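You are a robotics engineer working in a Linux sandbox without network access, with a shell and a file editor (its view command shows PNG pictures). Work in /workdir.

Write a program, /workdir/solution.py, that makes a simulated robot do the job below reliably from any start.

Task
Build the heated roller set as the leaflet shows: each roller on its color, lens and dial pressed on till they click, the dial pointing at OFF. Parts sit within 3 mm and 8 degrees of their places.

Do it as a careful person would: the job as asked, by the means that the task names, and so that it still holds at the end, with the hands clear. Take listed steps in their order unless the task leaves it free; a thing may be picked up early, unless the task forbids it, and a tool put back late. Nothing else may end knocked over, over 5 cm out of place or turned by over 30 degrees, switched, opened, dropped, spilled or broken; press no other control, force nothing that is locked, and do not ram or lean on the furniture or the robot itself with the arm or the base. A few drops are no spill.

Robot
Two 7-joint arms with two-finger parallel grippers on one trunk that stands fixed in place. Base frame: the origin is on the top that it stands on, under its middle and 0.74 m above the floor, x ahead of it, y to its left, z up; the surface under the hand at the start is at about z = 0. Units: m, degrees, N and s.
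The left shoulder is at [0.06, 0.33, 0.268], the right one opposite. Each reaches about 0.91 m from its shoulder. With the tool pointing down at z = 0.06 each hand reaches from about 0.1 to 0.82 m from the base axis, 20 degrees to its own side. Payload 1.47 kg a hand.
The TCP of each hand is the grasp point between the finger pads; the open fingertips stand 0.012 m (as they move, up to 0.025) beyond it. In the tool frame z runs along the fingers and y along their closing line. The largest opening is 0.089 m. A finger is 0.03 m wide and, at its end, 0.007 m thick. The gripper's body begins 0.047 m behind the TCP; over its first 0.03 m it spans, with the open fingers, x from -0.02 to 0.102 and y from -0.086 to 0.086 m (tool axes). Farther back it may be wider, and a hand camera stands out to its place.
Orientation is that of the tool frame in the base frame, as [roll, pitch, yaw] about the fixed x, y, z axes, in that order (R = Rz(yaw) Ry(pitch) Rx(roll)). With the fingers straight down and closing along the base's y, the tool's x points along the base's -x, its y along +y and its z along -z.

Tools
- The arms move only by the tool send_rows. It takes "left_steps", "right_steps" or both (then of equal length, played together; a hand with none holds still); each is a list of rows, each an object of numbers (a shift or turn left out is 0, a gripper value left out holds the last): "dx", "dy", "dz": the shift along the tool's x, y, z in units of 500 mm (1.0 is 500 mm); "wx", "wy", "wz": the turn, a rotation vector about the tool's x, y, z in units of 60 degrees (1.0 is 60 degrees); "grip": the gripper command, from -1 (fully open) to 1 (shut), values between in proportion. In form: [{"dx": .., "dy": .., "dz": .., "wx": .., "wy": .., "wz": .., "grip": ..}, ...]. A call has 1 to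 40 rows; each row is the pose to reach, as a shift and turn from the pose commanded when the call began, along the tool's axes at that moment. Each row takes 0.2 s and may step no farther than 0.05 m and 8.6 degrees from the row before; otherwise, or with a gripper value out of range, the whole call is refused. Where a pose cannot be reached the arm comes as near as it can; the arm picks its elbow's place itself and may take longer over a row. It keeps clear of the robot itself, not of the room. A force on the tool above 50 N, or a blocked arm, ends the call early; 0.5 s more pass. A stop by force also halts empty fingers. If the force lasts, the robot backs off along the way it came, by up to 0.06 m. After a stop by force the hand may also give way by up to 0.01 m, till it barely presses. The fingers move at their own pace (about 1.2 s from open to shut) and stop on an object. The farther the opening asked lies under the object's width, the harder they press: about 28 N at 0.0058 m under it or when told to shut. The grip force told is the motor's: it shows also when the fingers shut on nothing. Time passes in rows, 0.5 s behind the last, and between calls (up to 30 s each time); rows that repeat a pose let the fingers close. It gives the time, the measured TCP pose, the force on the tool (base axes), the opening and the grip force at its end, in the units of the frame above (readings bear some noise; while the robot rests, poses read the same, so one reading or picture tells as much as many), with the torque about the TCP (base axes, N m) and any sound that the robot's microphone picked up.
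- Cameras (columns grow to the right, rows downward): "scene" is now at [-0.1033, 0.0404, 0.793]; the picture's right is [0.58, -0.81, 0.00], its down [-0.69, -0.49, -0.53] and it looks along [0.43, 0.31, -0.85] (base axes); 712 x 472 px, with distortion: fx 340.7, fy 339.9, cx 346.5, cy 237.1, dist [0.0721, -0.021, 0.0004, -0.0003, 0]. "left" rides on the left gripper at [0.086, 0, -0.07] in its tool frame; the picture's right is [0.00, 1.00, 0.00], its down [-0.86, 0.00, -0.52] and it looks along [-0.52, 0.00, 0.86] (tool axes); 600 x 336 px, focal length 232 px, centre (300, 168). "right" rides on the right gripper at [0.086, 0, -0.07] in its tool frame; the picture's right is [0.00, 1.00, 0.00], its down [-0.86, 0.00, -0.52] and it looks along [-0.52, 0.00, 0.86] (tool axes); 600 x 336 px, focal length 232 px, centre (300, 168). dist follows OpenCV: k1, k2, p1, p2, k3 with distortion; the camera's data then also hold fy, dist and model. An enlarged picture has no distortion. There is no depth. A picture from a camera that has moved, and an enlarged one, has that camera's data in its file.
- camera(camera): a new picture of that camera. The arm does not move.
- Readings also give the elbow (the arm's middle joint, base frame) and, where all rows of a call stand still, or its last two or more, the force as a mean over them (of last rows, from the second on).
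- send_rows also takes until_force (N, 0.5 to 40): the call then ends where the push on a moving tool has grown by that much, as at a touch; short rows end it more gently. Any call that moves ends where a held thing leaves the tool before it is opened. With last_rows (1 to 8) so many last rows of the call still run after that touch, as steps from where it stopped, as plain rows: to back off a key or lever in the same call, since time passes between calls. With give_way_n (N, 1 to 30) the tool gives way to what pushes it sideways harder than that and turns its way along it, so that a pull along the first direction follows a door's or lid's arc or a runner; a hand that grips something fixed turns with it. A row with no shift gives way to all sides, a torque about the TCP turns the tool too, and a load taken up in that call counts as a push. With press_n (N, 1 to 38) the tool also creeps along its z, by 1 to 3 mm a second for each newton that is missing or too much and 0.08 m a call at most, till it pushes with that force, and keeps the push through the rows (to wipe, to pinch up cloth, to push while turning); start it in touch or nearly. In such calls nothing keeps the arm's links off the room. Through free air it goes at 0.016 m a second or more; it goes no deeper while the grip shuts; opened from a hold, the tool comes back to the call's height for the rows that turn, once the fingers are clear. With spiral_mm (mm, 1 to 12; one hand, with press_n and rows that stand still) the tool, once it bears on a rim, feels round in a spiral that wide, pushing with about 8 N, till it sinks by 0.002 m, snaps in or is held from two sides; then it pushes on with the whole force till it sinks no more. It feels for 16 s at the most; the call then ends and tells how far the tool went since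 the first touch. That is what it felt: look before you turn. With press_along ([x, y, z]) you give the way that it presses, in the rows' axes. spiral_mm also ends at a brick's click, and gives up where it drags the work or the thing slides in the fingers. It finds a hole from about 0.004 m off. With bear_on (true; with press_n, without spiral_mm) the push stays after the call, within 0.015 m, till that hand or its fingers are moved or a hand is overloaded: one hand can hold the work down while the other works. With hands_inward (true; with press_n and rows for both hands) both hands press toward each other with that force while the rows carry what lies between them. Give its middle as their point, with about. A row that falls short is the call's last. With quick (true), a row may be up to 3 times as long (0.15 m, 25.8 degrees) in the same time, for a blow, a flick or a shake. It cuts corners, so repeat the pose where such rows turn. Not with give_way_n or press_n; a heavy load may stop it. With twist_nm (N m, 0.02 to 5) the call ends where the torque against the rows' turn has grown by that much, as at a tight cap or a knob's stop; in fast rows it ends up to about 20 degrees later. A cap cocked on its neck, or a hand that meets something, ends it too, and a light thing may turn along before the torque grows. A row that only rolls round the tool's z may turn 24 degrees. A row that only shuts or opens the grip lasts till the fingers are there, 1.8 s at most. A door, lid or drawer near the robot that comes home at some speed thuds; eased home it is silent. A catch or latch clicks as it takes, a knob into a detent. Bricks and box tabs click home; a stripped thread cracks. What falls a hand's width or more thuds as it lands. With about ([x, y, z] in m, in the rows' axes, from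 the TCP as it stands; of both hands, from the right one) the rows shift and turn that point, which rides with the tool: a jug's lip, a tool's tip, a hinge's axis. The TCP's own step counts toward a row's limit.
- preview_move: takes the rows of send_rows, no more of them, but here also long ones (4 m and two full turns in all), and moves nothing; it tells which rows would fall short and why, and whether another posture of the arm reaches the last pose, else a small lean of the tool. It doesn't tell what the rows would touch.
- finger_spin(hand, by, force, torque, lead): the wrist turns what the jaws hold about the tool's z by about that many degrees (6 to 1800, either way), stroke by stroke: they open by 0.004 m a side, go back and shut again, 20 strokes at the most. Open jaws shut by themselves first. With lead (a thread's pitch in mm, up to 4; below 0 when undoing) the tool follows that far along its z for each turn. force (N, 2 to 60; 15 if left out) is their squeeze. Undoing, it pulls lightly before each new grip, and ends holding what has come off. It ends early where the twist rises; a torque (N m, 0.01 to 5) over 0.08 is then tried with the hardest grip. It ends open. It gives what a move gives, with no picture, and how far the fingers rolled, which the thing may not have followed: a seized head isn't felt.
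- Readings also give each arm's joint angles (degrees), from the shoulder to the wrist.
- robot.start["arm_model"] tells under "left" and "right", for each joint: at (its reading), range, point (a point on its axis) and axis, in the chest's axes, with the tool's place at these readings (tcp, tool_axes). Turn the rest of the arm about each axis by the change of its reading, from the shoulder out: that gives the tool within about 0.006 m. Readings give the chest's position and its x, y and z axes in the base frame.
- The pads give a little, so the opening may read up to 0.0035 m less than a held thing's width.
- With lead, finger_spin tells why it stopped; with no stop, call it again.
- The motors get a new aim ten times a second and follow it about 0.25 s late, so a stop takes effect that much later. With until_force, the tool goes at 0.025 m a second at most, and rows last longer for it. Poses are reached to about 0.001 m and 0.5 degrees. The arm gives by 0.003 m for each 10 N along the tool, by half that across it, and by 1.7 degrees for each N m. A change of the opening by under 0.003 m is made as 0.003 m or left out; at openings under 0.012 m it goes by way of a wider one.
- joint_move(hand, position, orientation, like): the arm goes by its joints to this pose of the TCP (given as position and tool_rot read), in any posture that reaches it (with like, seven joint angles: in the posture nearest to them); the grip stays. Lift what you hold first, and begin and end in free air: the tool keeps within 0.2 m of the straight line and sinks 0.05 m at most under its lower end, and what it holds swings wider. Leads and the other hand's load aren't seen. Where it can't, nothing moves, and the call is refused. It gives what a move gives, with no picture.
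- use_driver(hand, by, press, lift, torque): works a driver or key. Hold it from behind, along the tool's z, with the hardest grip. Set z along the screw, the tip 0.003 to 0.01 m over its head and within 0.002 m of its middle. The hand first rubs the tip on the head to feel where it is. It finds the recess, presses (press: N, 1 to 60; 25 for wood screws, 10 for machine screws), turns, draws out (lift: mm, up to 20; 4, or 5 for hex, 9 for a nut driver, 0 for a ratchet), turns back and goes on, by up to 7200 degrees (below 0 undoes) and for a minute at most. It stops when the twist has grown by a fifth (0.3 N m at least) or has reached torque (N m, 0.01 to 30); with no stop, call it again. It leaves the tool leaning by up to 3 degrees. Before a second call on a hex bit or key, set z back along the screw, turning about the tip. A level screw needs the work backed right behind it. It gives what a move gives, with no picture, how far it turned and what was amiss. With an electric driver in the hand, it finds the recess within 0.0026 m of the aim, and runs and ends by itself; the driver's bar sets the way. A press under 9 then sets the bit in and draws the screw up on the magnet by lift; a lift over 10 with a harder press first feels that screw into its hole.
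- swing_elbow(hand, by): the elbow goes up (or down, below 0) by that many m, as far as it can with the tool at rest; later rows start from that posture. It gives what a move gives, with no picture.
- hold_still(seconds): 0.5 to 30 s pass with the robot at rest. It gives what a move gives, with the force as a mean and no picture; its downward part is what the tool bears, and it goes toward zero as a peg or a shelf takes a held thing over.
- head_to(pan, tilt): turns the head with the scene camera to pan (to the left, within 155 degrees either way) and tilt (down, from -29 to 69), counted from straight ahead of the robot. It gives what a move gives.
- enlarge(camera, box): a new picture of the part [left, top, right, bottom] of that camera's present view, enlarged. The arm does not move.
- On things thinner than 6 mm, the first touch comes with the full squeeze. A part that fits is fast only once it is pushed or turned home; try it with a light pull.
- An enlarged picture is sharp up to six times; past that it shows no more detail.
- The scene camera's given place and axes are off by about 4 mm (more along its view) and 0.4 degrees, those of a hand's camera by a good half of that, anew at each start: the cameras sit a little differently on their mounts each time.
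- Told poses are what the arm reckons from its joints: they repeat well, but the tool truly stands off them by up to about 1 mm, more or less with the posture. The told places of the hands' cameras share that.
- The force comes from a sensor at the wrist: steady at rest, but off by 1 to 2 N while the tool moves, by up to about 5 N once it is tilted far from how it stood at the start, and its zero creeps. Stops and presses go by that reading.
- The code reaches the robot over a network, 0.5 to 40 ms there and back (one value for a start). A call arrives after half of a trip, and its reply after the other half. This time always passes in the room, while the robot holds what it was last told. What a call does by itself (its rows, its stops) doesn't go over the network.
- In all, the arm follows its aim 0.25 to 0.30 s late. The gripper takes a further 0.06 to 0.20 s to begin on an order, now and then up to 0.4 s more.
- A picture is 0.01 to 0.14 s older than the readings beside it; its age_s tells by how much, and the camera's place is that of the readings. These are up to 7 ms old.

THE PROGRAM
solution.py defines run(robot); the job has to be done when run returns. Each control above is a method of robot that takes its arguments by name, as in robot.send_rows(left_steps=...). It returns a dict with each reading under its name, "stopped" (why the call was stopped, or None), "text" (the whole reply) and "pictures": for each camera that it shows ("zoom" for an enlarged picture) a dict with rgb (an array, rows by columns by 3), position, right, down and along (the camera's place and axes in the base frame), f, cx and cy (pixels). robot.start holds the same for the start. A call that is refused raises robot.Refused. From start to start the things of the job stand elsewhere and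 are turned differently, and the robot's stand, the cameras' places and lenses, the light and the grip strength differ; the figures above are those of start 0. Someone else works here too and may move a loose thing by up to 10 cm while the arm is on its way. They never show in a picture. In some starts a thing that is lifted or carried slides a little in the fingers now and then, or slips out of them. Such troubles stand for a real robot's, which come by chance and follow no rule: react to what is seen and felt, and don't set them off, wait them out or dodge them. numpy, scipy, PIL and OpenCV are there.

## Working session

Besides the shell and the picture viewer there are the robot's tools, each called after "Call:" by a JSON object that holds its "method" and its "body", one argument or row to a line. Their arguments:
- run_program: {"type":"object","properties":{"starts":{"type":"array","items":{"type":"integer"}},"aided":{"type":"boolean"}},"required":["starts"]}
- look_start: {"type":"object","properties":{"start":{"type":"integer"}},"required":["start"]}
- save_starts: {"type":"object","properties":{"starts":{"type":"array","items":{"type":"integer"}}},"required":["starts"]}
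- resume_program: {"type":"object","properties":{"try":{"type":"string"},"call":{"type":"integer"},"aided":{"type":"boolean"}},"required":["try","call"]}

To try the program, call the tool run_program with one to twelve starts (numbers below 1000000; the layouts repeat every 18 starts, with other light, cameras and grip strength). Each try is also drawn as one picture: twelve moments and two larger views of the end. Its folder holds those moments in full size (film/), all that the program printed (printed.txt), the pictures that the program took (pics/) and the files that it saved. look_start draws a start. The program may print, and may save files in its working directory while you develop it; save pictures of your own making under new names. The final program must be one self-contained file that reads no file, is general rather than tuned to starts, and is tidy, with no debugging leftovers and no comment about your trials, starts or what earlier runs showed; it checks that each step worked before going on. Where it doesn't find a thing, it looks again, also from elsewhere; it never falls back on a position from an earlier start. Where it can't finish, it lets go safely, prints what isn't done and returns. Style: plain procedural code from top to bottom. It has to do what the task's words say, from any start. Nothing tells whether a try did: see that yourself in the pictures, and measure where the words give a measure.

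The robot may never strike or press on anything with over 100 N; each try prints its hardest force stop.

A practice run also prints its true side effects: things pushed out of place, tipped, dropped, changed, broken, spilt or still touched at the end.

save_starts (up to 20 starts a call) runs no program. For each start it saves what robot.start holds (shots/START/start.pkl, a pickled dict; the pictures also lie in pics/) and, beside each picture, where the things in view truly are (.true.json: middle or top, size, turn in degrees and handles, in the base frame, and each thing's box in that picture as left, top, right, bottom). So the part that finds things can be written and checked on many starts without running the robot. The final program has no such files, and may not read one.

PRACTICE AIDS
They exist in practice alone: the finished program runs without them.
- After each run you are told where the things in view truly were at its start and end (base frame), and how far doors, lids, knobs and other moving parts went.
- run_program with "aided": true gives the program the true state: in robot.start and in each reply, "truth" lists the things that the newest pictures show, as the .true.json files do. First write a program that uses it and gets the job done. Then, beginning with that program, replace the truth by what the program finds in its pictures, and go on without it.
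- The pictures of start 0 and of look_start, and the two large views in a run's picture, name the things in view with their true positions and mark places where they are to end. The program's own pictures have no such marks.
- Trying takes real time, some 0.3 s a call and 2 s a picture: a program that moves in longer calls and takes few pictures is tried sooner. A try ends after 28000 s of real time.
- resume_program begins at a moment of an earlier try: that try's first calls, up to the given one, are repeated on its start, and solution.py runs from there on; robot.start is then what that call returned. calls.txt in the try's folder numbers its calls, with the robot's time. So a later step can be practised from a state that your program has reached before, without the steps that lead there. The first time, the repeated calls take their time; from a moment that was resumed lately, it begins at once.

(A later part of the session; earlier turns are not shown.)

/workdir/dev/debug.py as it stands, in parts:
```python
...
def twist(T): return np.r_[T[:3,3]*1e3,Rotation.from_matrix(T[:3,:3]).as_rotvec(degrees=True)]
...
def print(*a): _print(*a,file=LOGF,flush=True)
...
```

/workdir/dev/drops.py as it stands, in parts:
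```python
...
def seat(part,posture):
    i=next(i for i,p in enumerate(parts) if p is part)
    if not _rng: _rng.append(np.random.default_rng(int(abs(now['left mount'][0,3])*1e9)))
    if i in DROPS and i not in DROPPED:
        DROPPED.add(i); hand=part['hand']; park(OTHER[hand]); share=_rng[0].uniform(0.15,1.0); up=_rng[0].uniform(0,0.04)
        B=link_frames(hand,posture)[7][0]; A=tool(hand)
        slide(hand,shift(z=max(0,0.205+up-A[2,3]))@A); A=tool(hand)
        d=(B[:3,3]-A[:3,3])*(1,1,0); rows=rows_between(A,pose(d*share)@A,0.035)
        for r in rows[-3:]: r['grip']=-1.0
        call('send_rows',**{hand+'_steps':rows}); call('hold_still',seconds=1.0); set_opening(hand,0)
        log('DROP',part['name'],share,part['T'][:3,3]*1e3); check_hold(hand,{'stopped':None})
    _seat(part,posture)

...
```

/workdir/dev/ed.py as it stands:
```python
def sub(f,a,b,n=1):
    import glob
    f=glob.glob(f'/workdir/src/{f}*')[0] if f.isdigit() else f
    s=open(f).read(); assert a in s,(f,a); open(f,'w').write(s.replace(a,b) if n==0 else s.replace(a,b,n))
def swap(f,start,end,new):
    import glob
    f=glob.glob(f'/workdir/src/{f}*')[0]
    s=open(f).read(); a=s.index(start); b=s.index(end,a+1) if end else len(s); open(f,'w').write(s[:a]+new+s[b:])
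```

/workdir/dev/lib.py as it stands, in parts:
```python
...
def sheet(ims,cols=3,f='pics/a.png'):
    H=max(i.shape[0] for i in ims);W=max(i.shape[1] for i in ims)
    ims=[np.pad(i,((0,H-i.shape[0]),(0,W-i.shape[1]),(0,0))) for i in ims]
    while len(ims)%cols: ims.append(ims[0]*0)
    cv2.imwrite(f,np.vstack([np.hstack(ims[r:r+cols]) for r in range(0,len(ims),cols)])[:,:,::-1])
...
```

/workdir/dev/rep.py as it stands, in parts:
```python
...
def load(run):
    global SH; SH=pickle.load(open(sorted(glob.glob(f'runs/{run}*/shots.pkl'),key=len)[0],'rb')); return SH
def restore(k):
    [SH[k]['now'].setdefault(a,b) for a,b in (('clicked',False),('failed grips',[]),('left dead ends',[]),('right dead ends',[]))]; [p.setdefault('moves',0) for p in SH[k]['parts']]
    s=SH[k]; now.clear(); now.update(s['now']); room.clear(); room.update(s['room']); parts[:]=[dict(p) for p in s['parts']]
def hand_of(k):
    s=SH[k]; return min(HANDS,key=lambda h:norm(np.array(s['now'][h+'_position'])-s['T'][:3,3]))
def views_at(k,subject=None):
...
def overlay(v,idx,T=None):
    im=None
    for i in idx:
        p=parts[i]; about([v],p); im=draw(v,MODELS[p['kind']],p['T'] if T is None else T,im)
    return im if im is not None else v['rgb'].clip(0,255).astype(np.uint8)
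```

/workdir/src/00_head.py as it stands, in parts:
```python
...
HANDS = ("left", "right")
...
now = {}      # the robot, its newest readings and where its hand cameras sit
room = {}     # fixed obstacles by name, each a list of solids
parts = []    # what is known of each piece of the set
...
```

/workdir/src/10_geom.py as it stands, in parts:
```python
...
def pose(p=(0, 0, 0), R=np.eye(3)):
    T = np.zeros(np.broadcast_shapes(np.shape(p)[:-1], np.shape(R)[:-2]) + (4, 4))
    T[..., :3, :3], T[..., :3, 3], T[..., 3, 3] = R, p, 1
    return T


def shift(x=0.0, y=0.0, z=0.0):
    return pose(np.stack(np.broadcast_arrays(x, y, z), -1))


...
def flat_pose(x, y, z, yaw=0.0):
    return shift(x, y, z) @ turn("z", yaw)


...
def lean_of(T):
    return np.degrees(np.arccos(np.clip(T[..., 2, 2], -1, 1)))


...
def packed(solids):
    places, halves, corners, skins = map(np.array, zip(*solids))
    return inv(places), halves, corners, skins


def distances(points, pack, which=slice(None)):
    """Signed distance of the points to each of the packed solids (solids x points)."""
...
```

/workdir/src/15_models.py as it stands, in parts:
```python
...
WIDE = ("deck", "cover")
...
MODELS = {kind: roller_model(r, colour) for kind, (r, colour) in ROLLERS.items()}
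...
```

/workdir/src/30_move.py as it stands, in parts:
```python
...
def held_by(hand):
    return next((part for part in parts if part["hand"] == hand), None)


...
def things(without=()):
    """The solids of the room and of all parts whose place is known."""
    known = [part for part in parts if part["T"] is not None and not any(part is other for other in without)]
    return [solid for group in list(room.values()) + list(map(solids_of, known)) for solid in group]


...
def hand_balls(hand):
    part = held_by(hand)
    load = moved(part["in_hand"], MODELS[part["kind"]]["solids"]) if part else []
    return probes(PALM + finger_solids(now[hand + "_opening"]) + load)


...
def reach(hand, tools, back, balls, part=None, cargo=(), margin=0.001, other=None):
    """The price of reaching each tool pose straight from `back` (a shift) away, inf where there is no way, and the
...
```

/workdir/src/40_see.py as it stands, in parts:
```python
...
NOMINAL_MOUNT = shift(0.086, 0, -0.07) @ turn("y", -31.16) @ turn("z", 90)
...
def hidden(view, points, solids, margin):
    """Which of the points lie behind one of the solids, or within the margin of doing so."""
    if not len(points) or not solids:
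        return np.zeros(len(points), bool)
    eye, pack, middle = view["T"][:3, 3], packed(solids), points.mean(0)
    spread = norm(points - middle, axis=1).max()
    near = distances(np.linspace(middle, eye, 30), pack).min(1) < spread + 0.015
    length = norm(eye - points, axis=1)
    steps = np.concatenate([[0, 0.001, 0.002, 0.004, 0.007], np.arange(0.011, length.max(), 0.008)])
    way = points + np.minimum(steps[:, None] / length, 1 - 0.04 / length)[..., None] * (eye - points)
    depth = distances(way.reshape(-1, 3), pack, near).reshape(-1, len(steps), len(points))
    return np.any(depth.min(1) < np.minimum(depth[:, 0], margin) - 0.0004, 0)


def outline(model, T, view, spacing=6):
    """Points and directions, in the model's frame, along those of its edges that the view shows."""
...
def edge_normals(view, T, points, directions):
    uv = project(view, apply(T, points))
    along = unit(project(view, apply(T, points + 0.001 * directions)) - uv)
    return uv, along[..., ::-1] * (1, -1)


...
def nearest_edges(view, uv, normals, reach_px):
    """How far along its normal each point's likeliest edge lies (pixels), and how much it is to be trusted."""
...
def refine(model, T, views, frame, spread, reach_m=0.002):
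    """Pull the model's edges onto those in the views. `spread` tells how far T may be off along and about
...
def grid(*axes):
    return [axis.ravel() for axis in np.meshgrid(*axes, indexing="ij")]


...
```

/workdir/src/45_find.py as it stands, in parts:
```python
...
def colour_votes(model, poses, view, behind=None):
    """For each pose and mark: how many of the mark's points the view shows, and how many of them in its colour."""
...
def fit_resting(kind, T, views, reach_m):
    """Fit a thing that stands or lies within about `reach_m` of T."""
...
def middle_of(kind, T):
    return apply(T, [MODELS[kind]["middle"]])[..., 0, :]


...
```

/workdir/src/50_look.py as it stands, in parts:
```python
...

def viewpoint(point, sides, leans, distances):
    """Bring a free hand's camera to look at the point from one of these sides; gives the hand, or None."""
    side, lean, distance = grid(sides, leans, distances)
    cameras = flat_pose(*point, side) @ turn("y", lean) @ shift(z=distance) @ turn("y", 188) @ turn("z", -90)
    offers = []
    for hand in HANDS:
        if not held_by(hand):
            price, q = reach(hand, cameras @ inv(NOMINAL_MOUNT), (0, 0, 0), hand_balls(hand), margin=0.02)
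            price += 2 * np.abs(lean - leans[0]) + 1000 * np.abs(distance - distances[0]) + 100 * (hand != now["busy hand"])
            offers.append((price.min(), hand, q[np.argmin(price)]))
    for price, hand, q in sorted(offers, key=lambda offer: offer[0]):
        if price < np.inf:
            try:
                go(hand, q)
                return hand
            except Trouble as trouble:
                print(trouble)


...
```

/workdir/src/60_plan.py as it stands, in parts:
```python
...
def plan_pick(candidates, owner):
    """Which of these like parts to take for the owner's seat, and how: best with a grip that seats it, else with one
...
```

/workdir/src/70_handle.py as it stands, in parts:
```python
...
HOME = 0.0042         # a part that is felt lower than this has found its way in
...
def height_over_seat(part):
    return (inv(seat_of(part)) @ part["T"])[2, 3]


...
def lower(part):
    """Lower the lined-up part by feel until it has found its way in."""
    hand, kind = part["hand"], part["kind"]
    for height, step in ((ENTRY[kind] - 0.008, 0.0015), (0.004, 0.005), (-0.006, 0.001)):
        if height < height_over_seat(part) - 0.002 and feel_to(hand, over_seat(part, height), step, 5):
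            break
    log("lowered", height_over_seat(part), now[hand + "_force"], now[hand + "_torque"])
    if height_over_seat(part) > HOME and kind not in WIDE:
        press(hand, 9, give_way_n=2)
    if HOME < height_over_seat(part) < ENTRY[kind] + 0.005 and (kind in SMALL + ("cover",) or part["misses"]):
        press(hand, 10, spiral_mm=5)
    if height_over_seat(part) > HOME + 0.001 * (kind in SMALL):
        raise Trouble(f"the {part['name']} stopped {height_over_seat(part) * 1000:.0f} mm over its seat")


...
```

```bash
cd /workdir && export OMP_NUM_THREADS=1 OPENBLAS_NUM_THREADS=1 && cat > dev/t48.py <<'E'
exec(open('dev/rep.py').read())
load('036_start15')
ims=[]
for k,s in enumerate(SH):
    t=s['now']['t']
    if 20<t<200:
        p=s['parts']; print(k,round(t),hand_of(k),round(s['shot']['f']),s['T'][:3,3].round(3),'H',twist(p[0]['T']) if p[0]['T'] is not None else None,'D',twist(p[1]['T']) if p[1]['T'] is not None else None, s['now']['left_joint angles'])
        if 100<t<160 and len(ims)<9:
            v=views_at(k); ims.append(overlay(v[0],[0,1]))
sheet(ims,3)
E
python dev/t48.py; grep -n "" runs/036_start15/calls.txt | sed -n 68,110p | cut -c1-200
```

```text
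8 21 left 232 [0.333 0.171 0.453] H None D None [8.2, -41.2, -3.4, 135.0, 20.9, 84.2, -86.1]
9 24 left 232 [ 0.334 -0.029  0.452] H None D None [21.5, -26.9, 14.5, 126.8, 27.1, 67.7, -62.6]
10 57 left 232 [-0.007  0.536  0.156] H [364.44  276.401  -0.124   0.073   0.042 -89.533] D [116.717 485.157   0.444  -0.74    0.162 156.218] [9.8, 84.1, -122.9, 165.1, 55.7, 117.7, -1.8]
11 58 left 232 [-0.005  0.534  0.094] H [364.44  276.401  -0.124   0.073   0.042 -89.533] D [120.346 481.602   2.945  -2.928   1.068 155.94 ] [11.5, 81.5, -108.2, 169.8, 69.2, 111.8, -2.9]
12 66 left 232 [-0.004  0.533  0.156] H [364.44  276.401  -0.124   0.073   0.042 -89.533] D [120.318 481.441  94.1    -0.652  -1.866 -24.008] [9.5, 82.5, -123.6, 164.8, 54.5, 118.2, -2.1]
13 66 left 355 [-0.004  0.533  0.156] H [364.44  276.401  -0.124   0.073   0.042 -89.533] D [120.318 481.441  94.1    -0.652  -1.866 -24.008] [9.5, 82.5, -123.6, 164.8, 54.5, 118.2, -2.1]
14 72 left 232 [0.353 0.406 0.161] H [364.44  276.401  -0.124   0.073   0.042 -89.533] D [283.313 519.077  94.835   0.004  -0.05  120.187] [89.6, 73.1, -105.7, 156.7, 47.4, 65.9, -121.4]
15 72 left 355 [0.353 0.406 0.161] H [364.44  276.401  -0.124   0.073   0.042 -89.533] D [283.313 519.077  94.835   0.004  -0.05  120.187] [89.6, 73.1, -105.7, 156.7, 47.4, 65.9, -121.4]
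16 85 left 232 [0.321 0.464 0.196] H [364.44  276.401  -0.124   0.073   0.042 -89.533] D [283.944 519.576   0.299   0.056  -0.06  120.189] [69.7, 56.5, -114.9, 155.1, 53.7, 69.2, -146.1]
17 87 left 232 [0.32  0.465 0.139] H [364.44  276.401  -0.124   0.073   0.042 -89.533] D [284.075 518.596   5.193  -0.103   0.407 120.152] [64.6, 50.5, -102.0, 157.5, 62.6, 58.9, -148.7]
18 104 left 232 [0.283 0.21  0.244] H [364.44  276.401  -0.124   0.073   0.042 -89.533] D [279.337 275.499 137.884  -0.175  -0.164 -89.435] [8.0, -51.9, 1.0, 166.6, 0.6, 65.3, -81.1]
19 106 left 232 [0.394 0.211 0.244] H [365.616 275.916   0.022   0.053   0.025 -89.552] D [390.769 276.612 138.226   0.113  -0.064 -89.443] [11.8, -23.3, -5.8, 149.4, -3.3, 53.6, -81.0]
20 108 left 232 [0.393 0.21  0.214] H [365.616 275.916   0.022   0.053   0.025 -89.552] D [389.915 276.015 108.797  -0.069   0.123 -89.828] [12.0, -19.9, -6.0, 152.0, -3.4, 47.9, -81.3]
21 121 left 232 [0.284 0.209 0.243] H [365.616 275.916   0.022   0.053   0.025 -89.552] D [280.332 275.567 137.662  -0.014   0.205 -89.526] [7.9, -51.3, 1.3, 166.3, 0.6, 65.1, -81.1]
22 124 left 232 [0.395 0.211 0.244] H [366.069 276.468   0.219   0.062  -0.008 -89.456] D [391.199 276.641 138.178  -0.113   0.016 -89.639] [12.0, -22.9, -6.0, 149.1, -3.2, 53.8, -81.3]
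23 126 left 232 [0.394 0.211 0.214] H [366.069 276.468   0.219   0.062  -0.008 -89.456] D [390.421 276.702 108.21    0.1    -0.038 -89.327] [12.0, -20.0, -6.1, 152.2, -3.4, 47.6, -80.9]
24 156 left 232 [0.395 0.217 0.241] H [366.069 276.468   0.219   0.062  -0.008 -89.456] D [389.989 282.03   47.207  -0.383  -0.04  -89.225] [11.6, -22.9, -6.7, 149.7, -3.5, 53.0, -81.6]
25 160 left 232 [0.428 0.001 0.225] H [364.276 281.149   0.274   0.078  -0.078 -89.174] D [389.19  281.509  48.317   0.078  -0.078 -89.174] [32.6, 14.8, 0.1, 111.3, 0.1, 53.9, -117.4]
26 162 left 232 [ 0.429 -0.001  0.162] H [364.276 281.149   0.274   0.078  -0.078 -89.174] D [389.19  281.509  48.317   0.078  -0.078 -89.174] [32.2, 20.9, 0.7, 114.1, -0.2, 45.1, -117.1]
27 172 left 232 [0.377 0.284 0.276] H [364.276 281.149   0.274   0.078  -0.078 -89.174] D [389.19  281.509  48.317   0.078  -0.078 -89.174] [-3.0, -20.3, -1.5, 141.4, -1.4, 58.7, -123.1]
28 175 left 232 [0.378 0.286 0.242] H [365.024 281.453   0.278   0.094  -0.082 -89.215] D [389.927 281.789  48.327   0.094  -0.082 -89.215] [-2.9, -17.3, -2.0, 144.7, -1.6, 52.4, -123.3]
29 175 left 661 [0.378 0.286 0.242] H [365.024 281.453   0.278   0.094  -0.082 -89.215] D [389.927 281.789  48.327   0.094  -0.082 -89.215] [-2.9, -17.3, -2.0, 144.7, -1.6, 52.4, -123.3]
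30 189 left 232 [0.377 0.286 0.276] H [364.624 281.117   0.29    0.076  -0.051 -89.259] D [389.554 281.427  48.326   0.076  -0.051 -89.259] [-2.1, -20.3, -2.8, 141.5, -1.4, 58.3, -123.5]
31 194 left 232 [ 0.3   -0.039  0.224] H [364.699 281.462   0.195   0.083  -0.085 -89.285] D [389.607 281.774  48.242   0.083  -0.085 -89.285] [-5.2, 9.1, 53.6, 123.6, -9.7, 51.3, -111.0]
32 196 left 232 [ 0.3   -0.041  0.163] H [364.699 281.462   0.195   0.083  -0.085 -89.285] D [389.607 281.774  48.242   0.083  -0.085 -89.285] [-0.4, 18.3, 48.6, 126.0, -19.5, 43.5, -104.0]
68:68 103.5 s hold_still
69:69 103.6 s camera
70:70 105.1 s joint_move
71:71 106.1 s hold_still
72:72 106.2 s camera
73:73 107.1 s send_rows
74:74 108.2 s send_rows
75:75 108.2 s camera
76:76 109.1 s send_rows
77:77 109.9 s send_rows
78:78 112.2 s send_rows
79:79 113.7 s send_rows
80:80 115.2 s hold_still
81:81 117.0 s send_rows
82:82 117.8 s joint_move
83:83 118.8 s hold_still
84:84 120.2 s joint_move
85:85 121.2 s hold_still
86:86 121.2 s camera
87:87 122.9 s joint_move
88:88 124.0 s hold_still
89:89 124.0 s camera
90:90 124.9 s send_rows
91:91 125.8 s send_rows
92:92 125.9 s camera
93:93 126.8 s send_rows
94:94 127.5 s send_rows
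95:95 130.0 s send_rows
96:96 131.5 s hold_still
97:97 151.7 s send_rows
98:98 153.5 s send_rows
99:99 154.6 s send_rows
100:100 156.0 s send_rows
101:101 156.0 s camera
102:102 157.7 s send_rows
103:103 159.2 s joint_move
104:104 160.2 s hold_still
105:105 160.2 s camera
106:106 161.9 s send_rows
107:107 161.9 s camera
108:108 162.7 s send_rows
109:109 164.7 s send_rows
110:110 166.0 s send_rows
```

View /workdir/pics/a.png

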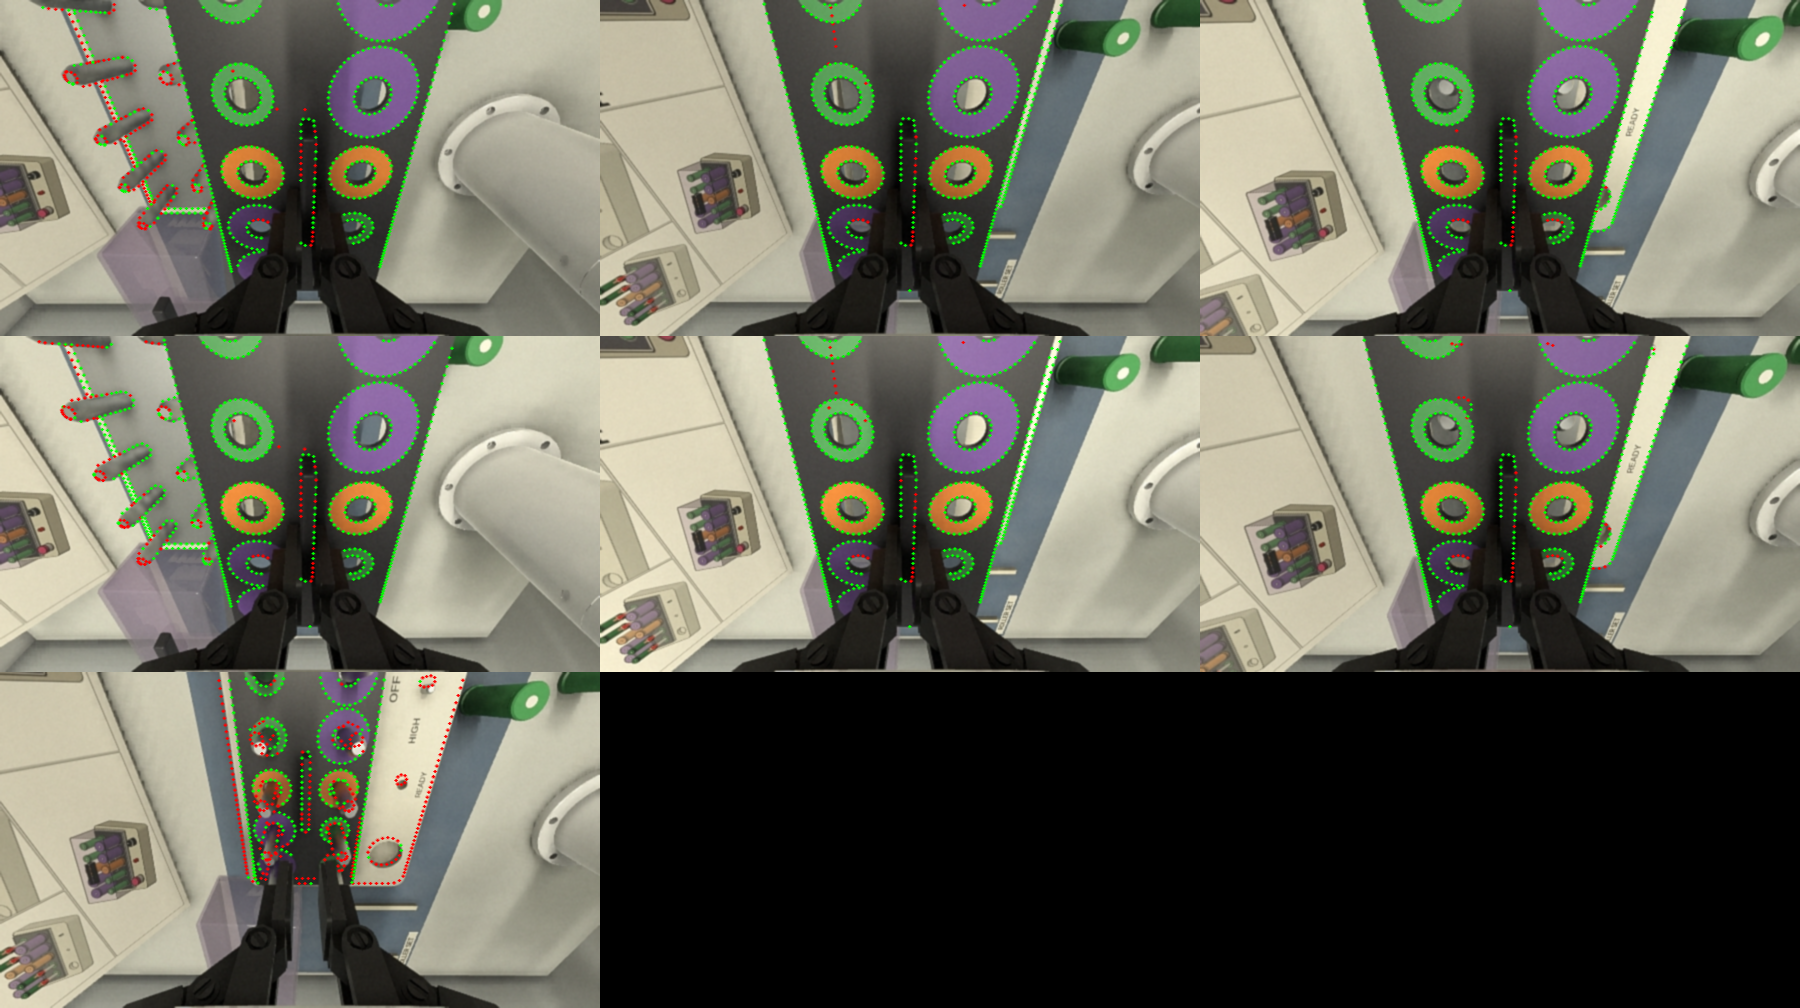

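```bash
cd /workdir && export OMP_NUM_THREADS=1 OPENBLAS_NUM_THREADS=1 && cat > dev/t48.py <<'E'
exec(open('dev/rep.py').read())
load('036_start15')
ims=[]
v=views_at(18,0)
for dy in (0,-2,-4):
    T0=shift(y=dy/1000)@parts[0]['T']
    T,s=fit_resting('heater',T0,v,0.005); print(twist(T),s)
    T2,s=refine(MODELS['heater'],T0,v,pose(middle_of('heater',T0)),(0.003, 0.003, 0.0006, 0.25, 0.25, 5)); print('  ',twist(T2),s)
for TT in (T,flat_pose(0.365,0.274,0,-89.6)):
    w=v[0]; im=cv2.resize(w['rgb'].clip(0,255).astype(np.uint8)[:260,:260],None,fx=3.5,fy=3.5,interpolation=cv2.INTER_CUBIC)
    P,D=outline(MODELS['heater'],TT,w); uv,n=edge_normals(w,TT,P,D); off,tr=nearest_edges(w,uv,n,np.full(len(P),2.5))
    for p,o,t in zip(uv,off,tr): cv2.circle(im,tuple(np.round(((p+.5)*3.5-.5)*16).astype(int)),24,(0,255,0) if t>0 and abs(o)<1 else (255,0,0),-1,cv2.LINE_AA,4)
    ims.append(im)
sheet(ims,2)
print(twist(inv(NOMINAL_MOUNT)@now['left mount']))
E
python dev/t48.py
```

```text
[365.616 275.917   0.022   0.053   0.025 -89.552] 0.8271186440677966
   [365.584 275.907   0.046   0.052   0.025 -89.554] 0.8271186440677966
[365.612 275.907   0.027   0.053   0.024 -89.55 ] 0.8271186440677966
   [365.572 275.88    0.054   0.049   0.022 -89.542] 0.8305084745762712
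[365.614 275.913   0.024   0.053   0.025 -89.552] 0.8271186440677966
   [365.223 274.62    0.019   0.124   0.059 -89.384] 0.33448275862068966
[-3.383  1.576 -2.661  0.025  0.004  0.017]
```

View /workdir/pics/a.png

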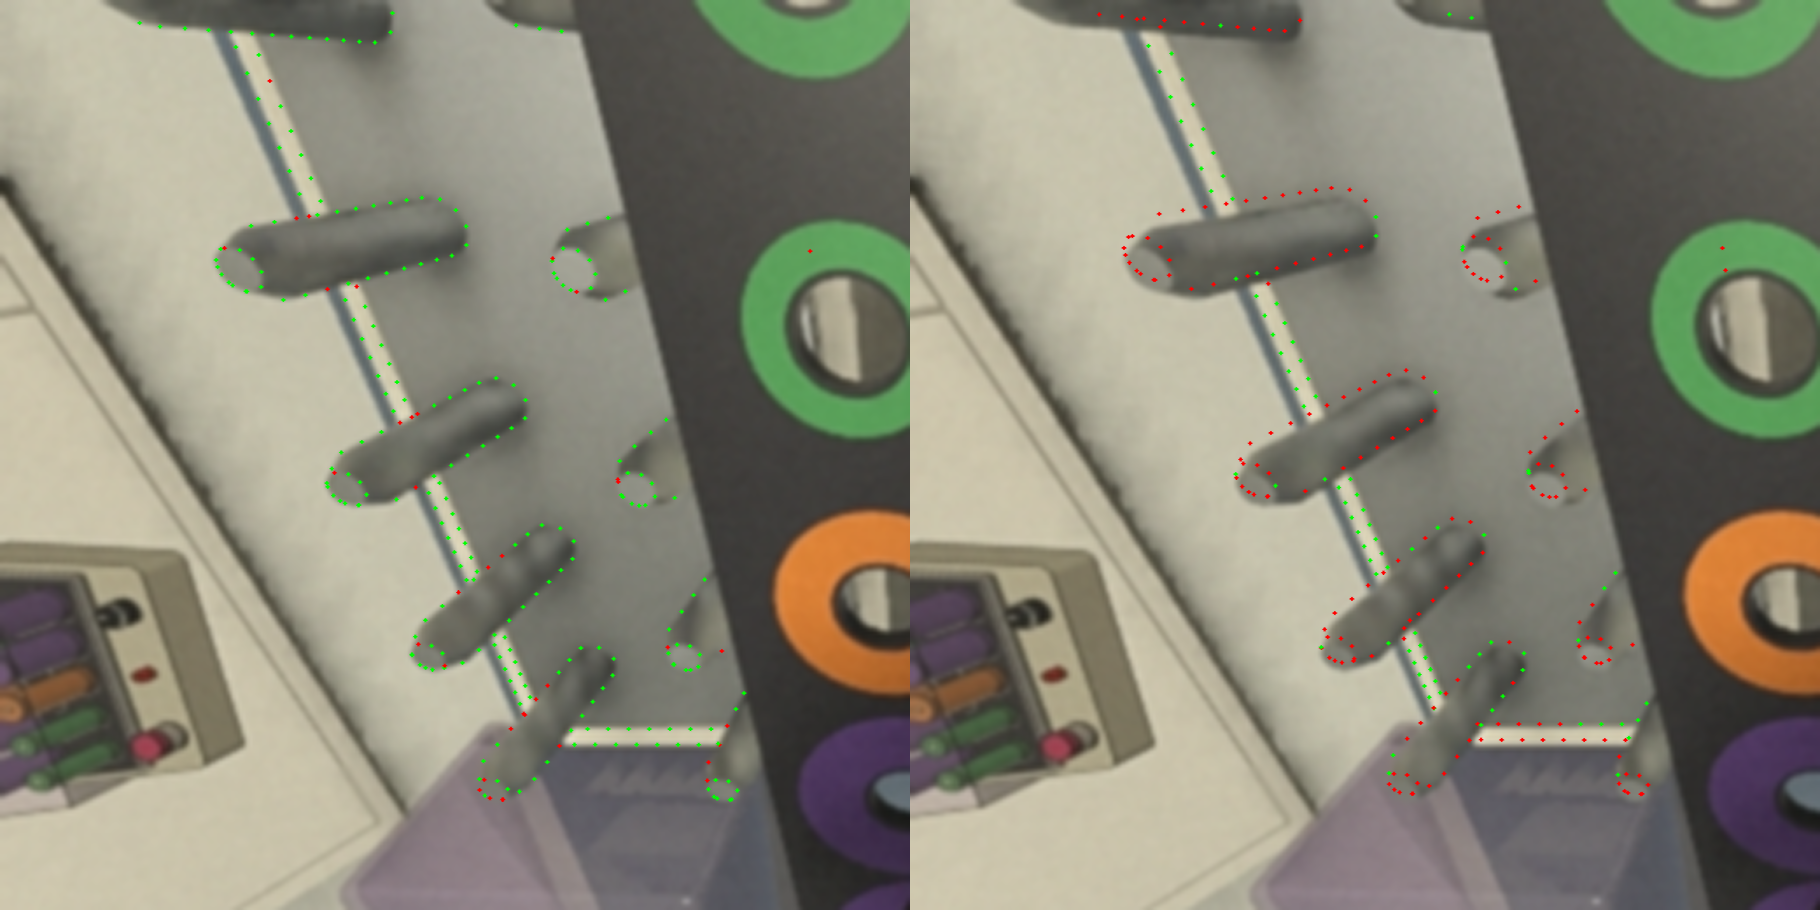

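```bash
cd /workdir && export OMP_NUM_THREADS=1 OPENBLAS_NUM_THREADS=1 && cat > dev/t48.py <<'E'
exec(open('dev/rep.py').read())
load('036_start15')
ims=[]
for k in (19,20):
    w=views_at(k,0)[0]; w['solids']=[]; TT=parts[0]['T']
    im=cv2.resize(w['rgb'].clip(0,255).astype(np.uint8)[:260,170:430],None,fx=3.5,fy=3.5,interpolation=cv2.INTER_CUBIC)
    P,D=outline(MODELS['heater'],TT,w,2); uv,n=edge_normals(w,TT,P,D)
    for p in uv: cv2.circle(im,tuple(np.round(((p-(170,0)+.5)*3.5-.5)*16).astype(int)),16,(255,0,0),-1,cv2.LINE_AA,4)
    ims.append(im)
sheet(ims,2)
E
python dev/t48.py
```

```text
(no output)
```

View /workdir/pics/a.png

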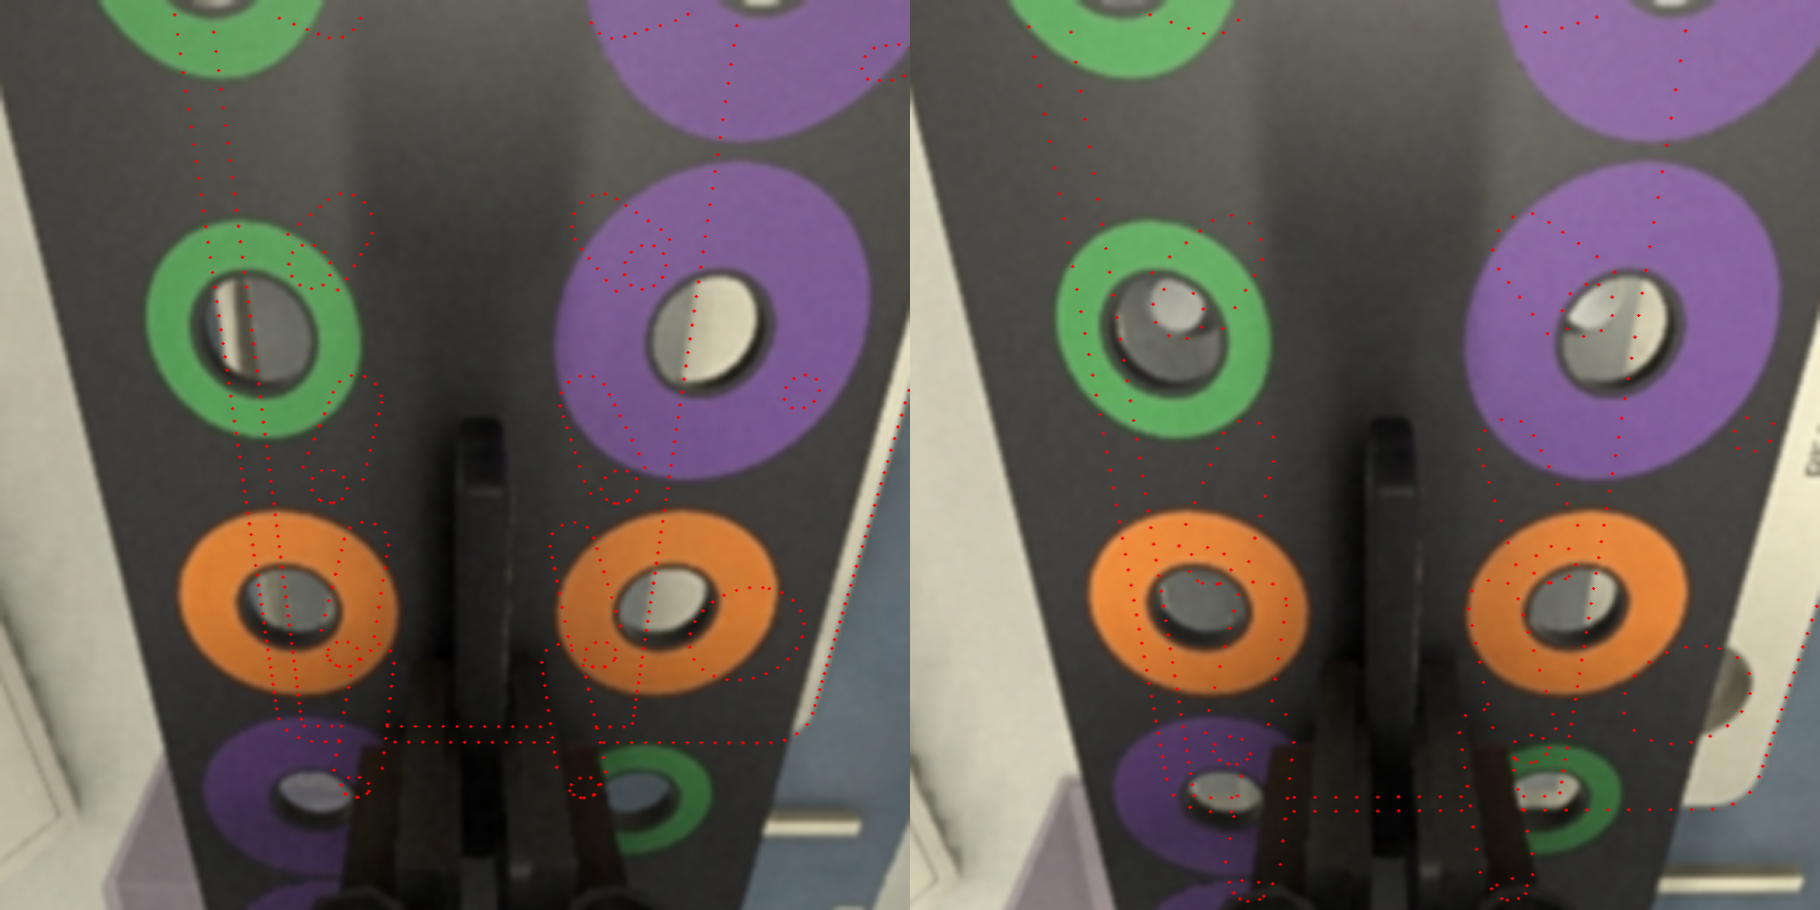

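```bash
cd /workdir && export OMP_NUM_THREADS=1 OPENBLAS_NUM_THREADS=1 && cat > /tmp/e.py <<'E'
exec(open('dev/ed.py').read())
sub('70','if height_over_seat(part) > HOME and kind not in WIDE:','if height_over_seat(part) > HOME and kind != "cover":')
E
python /tmp/e.py; cat dev/t30.py; cat > dev/t48.py <<'E'
exec(open('dev/rep.py').read())
ims=[]
load('036_start8'); k=min(range(len(SH)),key=lambda k:abs(SH[k]['now']['t']-395)); v=views_at(k,0)
print(sum(colour_votes(MODELS['heater'], parts[0]["T"][None], w, w["solids"]) for w in v[:1])[...,0], fit_resting('heater',parts[0]['T'],v[:1],0.004)[1])
ims.append(overlay(v[0],[0]))
load('036_start12')
for k in range(len(SH)):
    if 427<SH[k]['now']['t']<453: ims.append(SH[k]['shot']['rgb']); print(k,SH[k]['now']['t'],SH[k]['T'][:3,3])
sheet(ims,3)
E
python dev/t48.py
```

```text
exec(open('dev/lib.py').read().replace('def things(s)','def truth(s)')); exec(open('src/90_run.py').read())
def log(*a): pass
OFF={2:(0,-.1),1:(-.05,.05),9:(-.1,0),11:(0,-.1),12:(-.1,0),14:(0,-.15)}
def put(h,q):
    T=link_frames(h,q)[7][0]; now.update({h+'_joint angles':q,h+'_position':T[:3,3],h+'_tool_rot':Rotation.from_matrix(T[:3,:3]).as_euler('xyz',degrees=True),h+'_opening':0.04})
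def setup(s):
    now.clear(); room.clear(); parts[:]=list_parts(); now['busy hand']='left'; now.update({'clicked':False,'failed grips':[],'left dead ends':[],'right dead ends':[]}); TH=truth(s)
    for h in HANDS: put(h,PARKED[h])
    ox,oy=OFF.get(s,(0,0)); now['mat']=T=flat_pose(0.3465+ox,0.3+oy,0,-90); room['mast']=MAST
    stand=MODELS['leaflet']['solids']; lf=[flat_pose(*t['centre'][:2],0,t['yaw'])@shift(y=-0.0965) for t in TH if t['kind']=='leaflet']
    room['leaflet']=(moved(lf[0],stand) if lf else [])+moved(T@shift(0.57,0.165),stand)
    room["walls"] = moved(T, [block((-2, -0.362), (-2, 2), (-1, 2)), block((-2, 2), (0.4, 2), (-1, 2))])
    for t in TH:
        k=t['kind']; p=next((p for p in parts if p['kind']==k and p['T'] is None),None)
        if p is None: continue
        if k=='lens': p['T']=flat_pose(*t['centre'][:2],0,t['yaw']+180)@lying(7,19.4)
        else: p['T']=flat_pose(*t['centre'][:2],max(0,t['centre'][2]-t['size'][2]/2) if k=='deck' else 0,t['yaw']-(90 if k=='dial' else 0)*0)
if __name__=='__main__':
  for s in map(int,sys.argv[1:]):
    setup(s); out=[]; t0=time.time()
    for p in parts[1:]:
        if p['T'] is None: out.append(p['kind']+'?')
        else:
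            try:
                pl=plan_pick([p],p); G=pl['G']; now['busy hand']=pl['hand']
                out.append(f"{p['kind'][:3]}:{pl['hand'][0]}{pl['price']:.0f}"+({0:'',100:'H',400:'SD'}[pl['toll']])+(f"/{180-lean_of(G):.0f}" if 1<180-lean_of(G)<89 else '')+('s' if pl['back'][2]<0.089 else '')+('/long' if pl['width']>0.05 else ''))
            except TypeError as e: out.append(p['kind']+':FAIL')
        p['seated']=True; note({})
    print(s,'%.0fs'%(time.time()-t0),*out,flush=True)
[[5. 6.]
 [0. 4.]] 0.5454545454545454
79 429.1 [0.056 0.017 0.249]
80 429.1 [0.056 0.017 0.249]
81 434.9 [ 0.075 -0.047  0.446]
82 438.6 [ 0.037 -0.056  0.235]
83 438.6 [ 0.037 -0.056  0.235]
84 442.5 [ 0.076 -0.048  0.447]
85 449.6 [ 0.236 -0.01   0.127]
86 449.6 [ 0.236 -0.01   0.127]
87 451.3 [ 0.201 -0.015  0.073]
88 451.3 [ 0.201 -0.015  0.073]
```

View /workdir/pics/a.png

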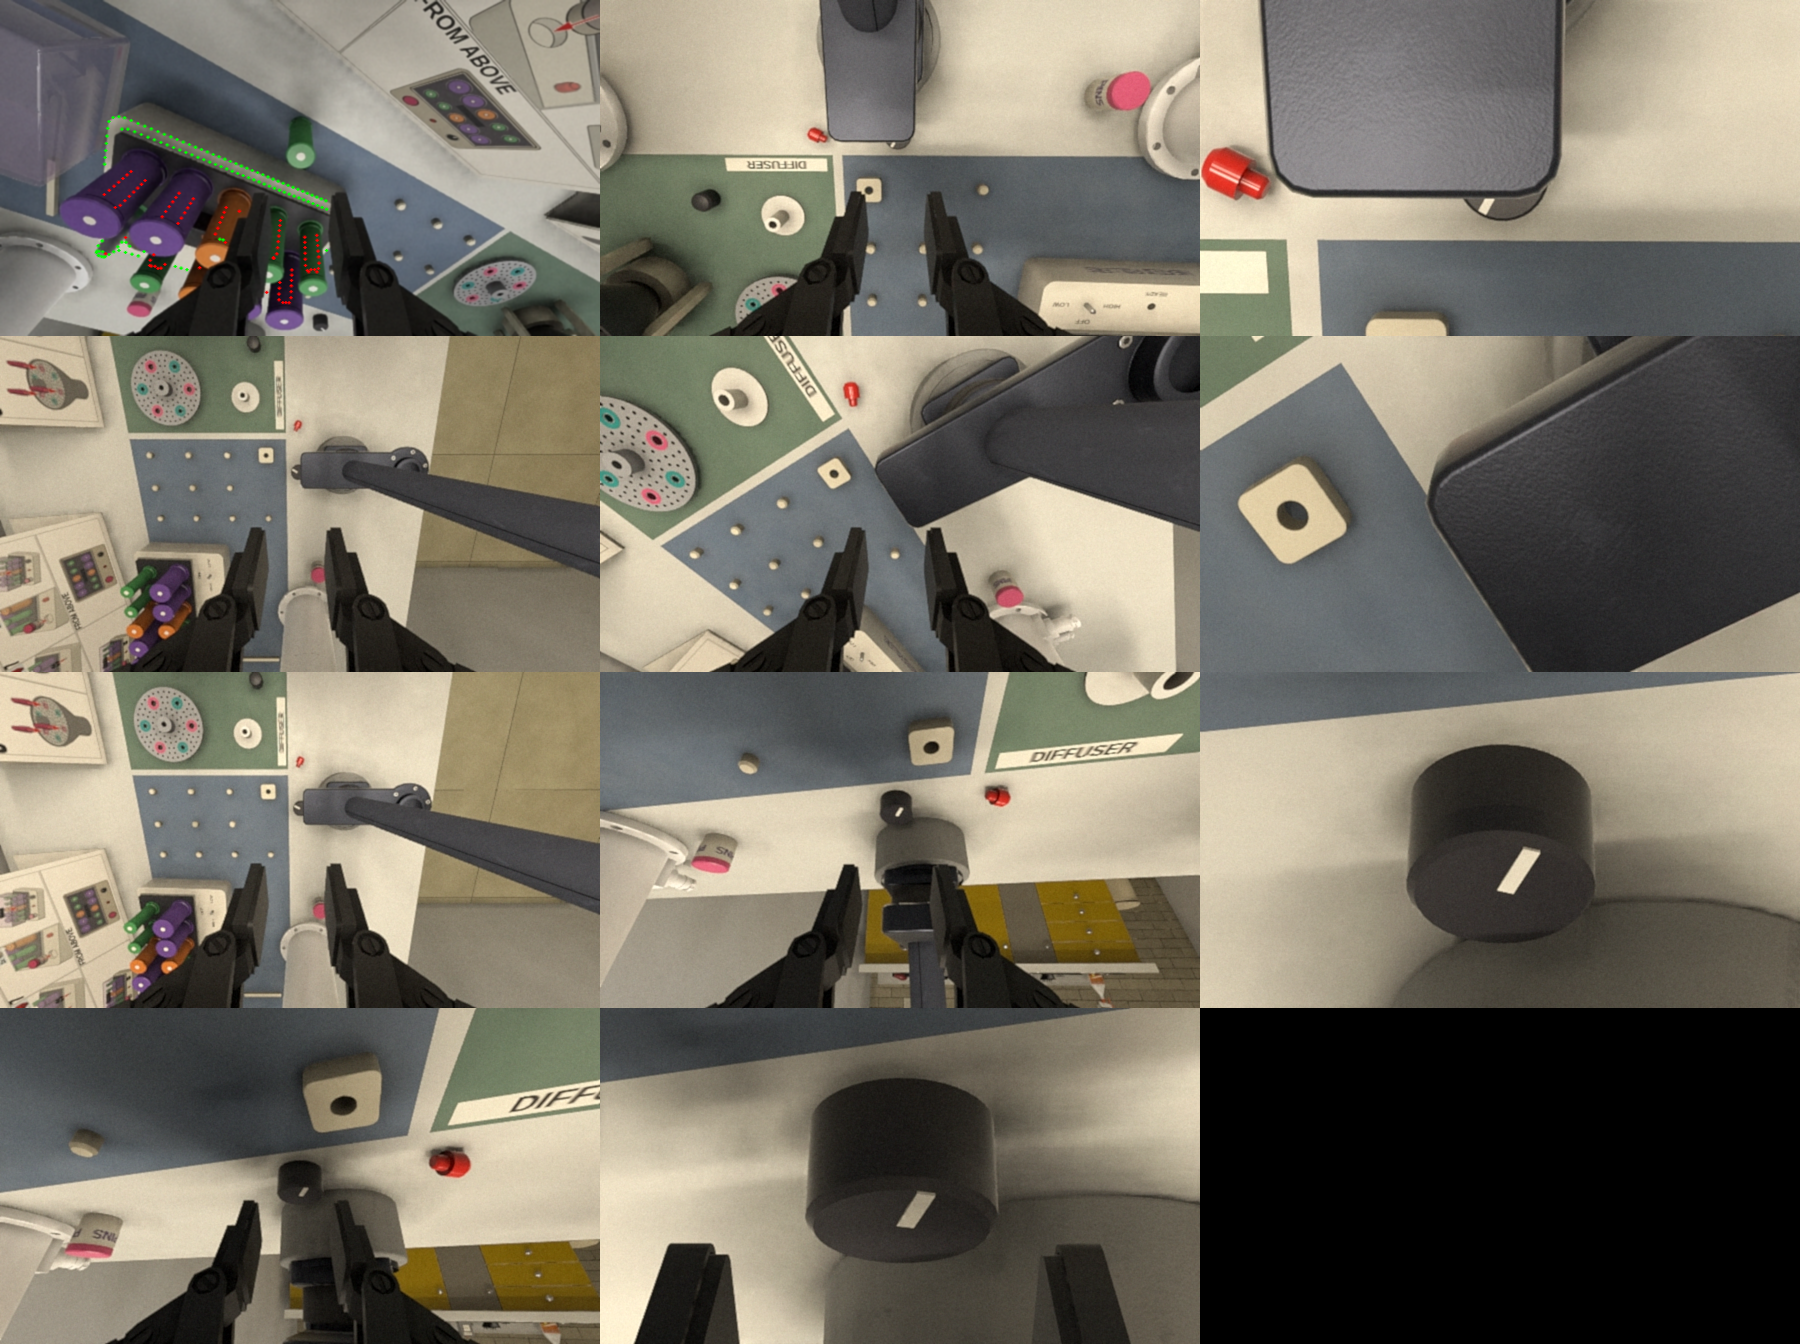

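```bash
cd /workdir && export OMP_NUM_THREADS=1 OPENBLAS_NUM_THREADS=1 && cat > /tmp/e.py <<'E'
exec(open('dev/ed.py').read())
sub('40','np.minimum(depth[:, 0], margin) - 0.0004','np.clip(depth[:, 0], -0.003, margin) - 0.0004')
sub('50','''    offers = []
    for hand in HANDS:
        if not held_by(hand):
            price, q = reach(hand, cameras @ inv(NOMINAL_MOUNT), (0, 0, 0), hand_balls(hand), margin=0.02)
            price += 2 * np.abs(lean - leans[0]) + 1000 * np.abs(distance - distances[0]) + 100 * (hand != now["busy hand"])
''','''    sight_lines = np.linspace(point, cameras[:, :3, 3], 30)[4:]
    blocked = (distances(sight_lines.reshape(-1, 3), packed(things())).min(0) < 0.012).reshape(-1, len(cameras)).sum(0)
    dislike, offers = 60 * blocked + 2 * np.abs(lean - leans[0]) + 1000 * np.abs(distance - ranges[0]), []
    for hand in HANDS:
        if not held_by(hand):
            price, q = reach(hand, cameras @ inv(NOMINAL_MOUNT), (0, 0, 0), hand_balls(hand), margin=0.02)
            price += dislike + 100 * (hand != now["busy hand"])
''')
sub('50','def viewpoint(point, sides, leans, distances):','def viewpoint(point, sides, leans, ranges):')
sub('50','grid(sides, leans, distances)','grid(sides, leans, ranges)')
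E
python /tmp/e.py; cat > dev/t48.py <<'E'
exec(open('dev/rep.py').read())
load('036_start8'); k=min(range(len(SH)),key=lambda k:abs(SH[k]['now']['t']-395)); v=views_at(k,0)
print(fit_resting('heater',parts[0]['T'],v[:1],0.004)[1])
load('036_start12')
for k in (82,85):
    restore(k); room.pop('uncertain',None); d=parts[12]; T0=d['T']; print(twist(T0),list(room))
    for dx,dy in ((0,0),(-2,0),(-4,0),(2,0),(0,2),(0,-2),(-2,-2)):
        d['T']=shift(dx/1000,dy/1000)@T0; t0=time.time(); pl=plan_pick([d],d)
        print(k,dx,dy,pl and (pl['hand'],round(pl['price']),pl['toll'],180-lean_of(pl['G']),pl['q'].round()),round(time.time()-t0,1))
E
python dev/t48.py
```

```text
0.9032258064516129
[  79.378   14.446   -0.005    0.001    0.002 -113.131] ['mast', 'leaflet', 'walls', 'other set', 'holder', 'peg']
82 0 0 None 0.7
82 -2 0 None 0.7
82 -4 0 None 0.7
82 2 0 None 0.7
82 0 2 None 0.6
82 0 -2 None 0.6
82 -2 -2 None 0.7
[  79.178   14.876   -0.005    0.001    0.006 -113.037] ['mast', 'leaflet', 'walls', 'other set', 'holder', 'peg']
85 0 0 ('left', 542, 400, np.float64(30.0), array([-32.,  29.,  96., 143.,  -3.,  56.,  63.])) 0.8
85 -2 0 ('left', 542, 400, np.float64(30.0), array([-32.,  29.,  96., 144.,  -3.,  56.,  63.])) 0.8
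85 -4 0 ('left', 542, 400, np.float64(30.0), array([-32.,  28.,  97., 144.,  -3.,  55.,  63.])) 0.8
85 2 0 ('left', 542, 400, np.float64(30.0), array([-32.,  29.,  96., 143.,  -4.,  56.,  63.])) 1.1
85 0 2 ('left', 543, 400, np.float64(30.0), array([-33.,  29.,  96., 144.,  -3.,  56.,  63.])) 0.8
85 0 -2 ('left', 542, 400, np.float64(30.0), array([-31.,  29.,  95., 143.,  -3.,  56.,  63.])) 0.8
85 -2 -2 ('left', 542, 400, np.float64(30.0), array([-31.,  28.,  96., 143.,  -3.,  56.,  63.])) 0.8
```

```bash
cd /workdir && export OMP_NUM_THREADS=1 OPENBLAS_NUM_THREADS=1 && cat > dev/t48.py <<'E'
exec(open('dev/rep.py').read())
load('036_start12')
for k in (82,85):
    restore(k); print(k,[s[0][:3,3].round(3) for s in room['holder']],[s[0][:3,3].round(3) for s in room['peg']], [(p['name'],p['T'][:3,3].round(3)) for p in parts if not p['seated']],now['left dead ends'],now['failed grips'])
E
python dev/t48.py
```

```text
82 [array([ 0.137, -0.016,  0.004]), array([ 0.086, -0.015,  0.004]), array([0.086, 0.009, 0.004]), array([ 0.086, -0.035,  0.004])] [array([ 0.132, -0.025,  0.005])] [('heater', array([ 0.313,  0.284, -0.001])), ('dial', array([ 0.079,  0.014, -0.   ])), ('lens', array([ 0.073, -0.073,  0.007])), ('pin tub', array([0.036, 0.222, 0.   ])), ('cover', array([ 0.317,  0.532, -0.   ]))] [] []
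85 [array([ 0.137, -0.015,  0.004])] [] [('heater', array([ 0.313,  0.284, -0.001])), ('dial', array([ 0.079,  0.015, -0.   ])), ('lens', array([ 0.073, -0.073,  0.007])), ('pin tub', array([0.036, 0.222, 0.   ])), ('cover', array([ 0.317,  0.532, -0.   ]))] [] []
```

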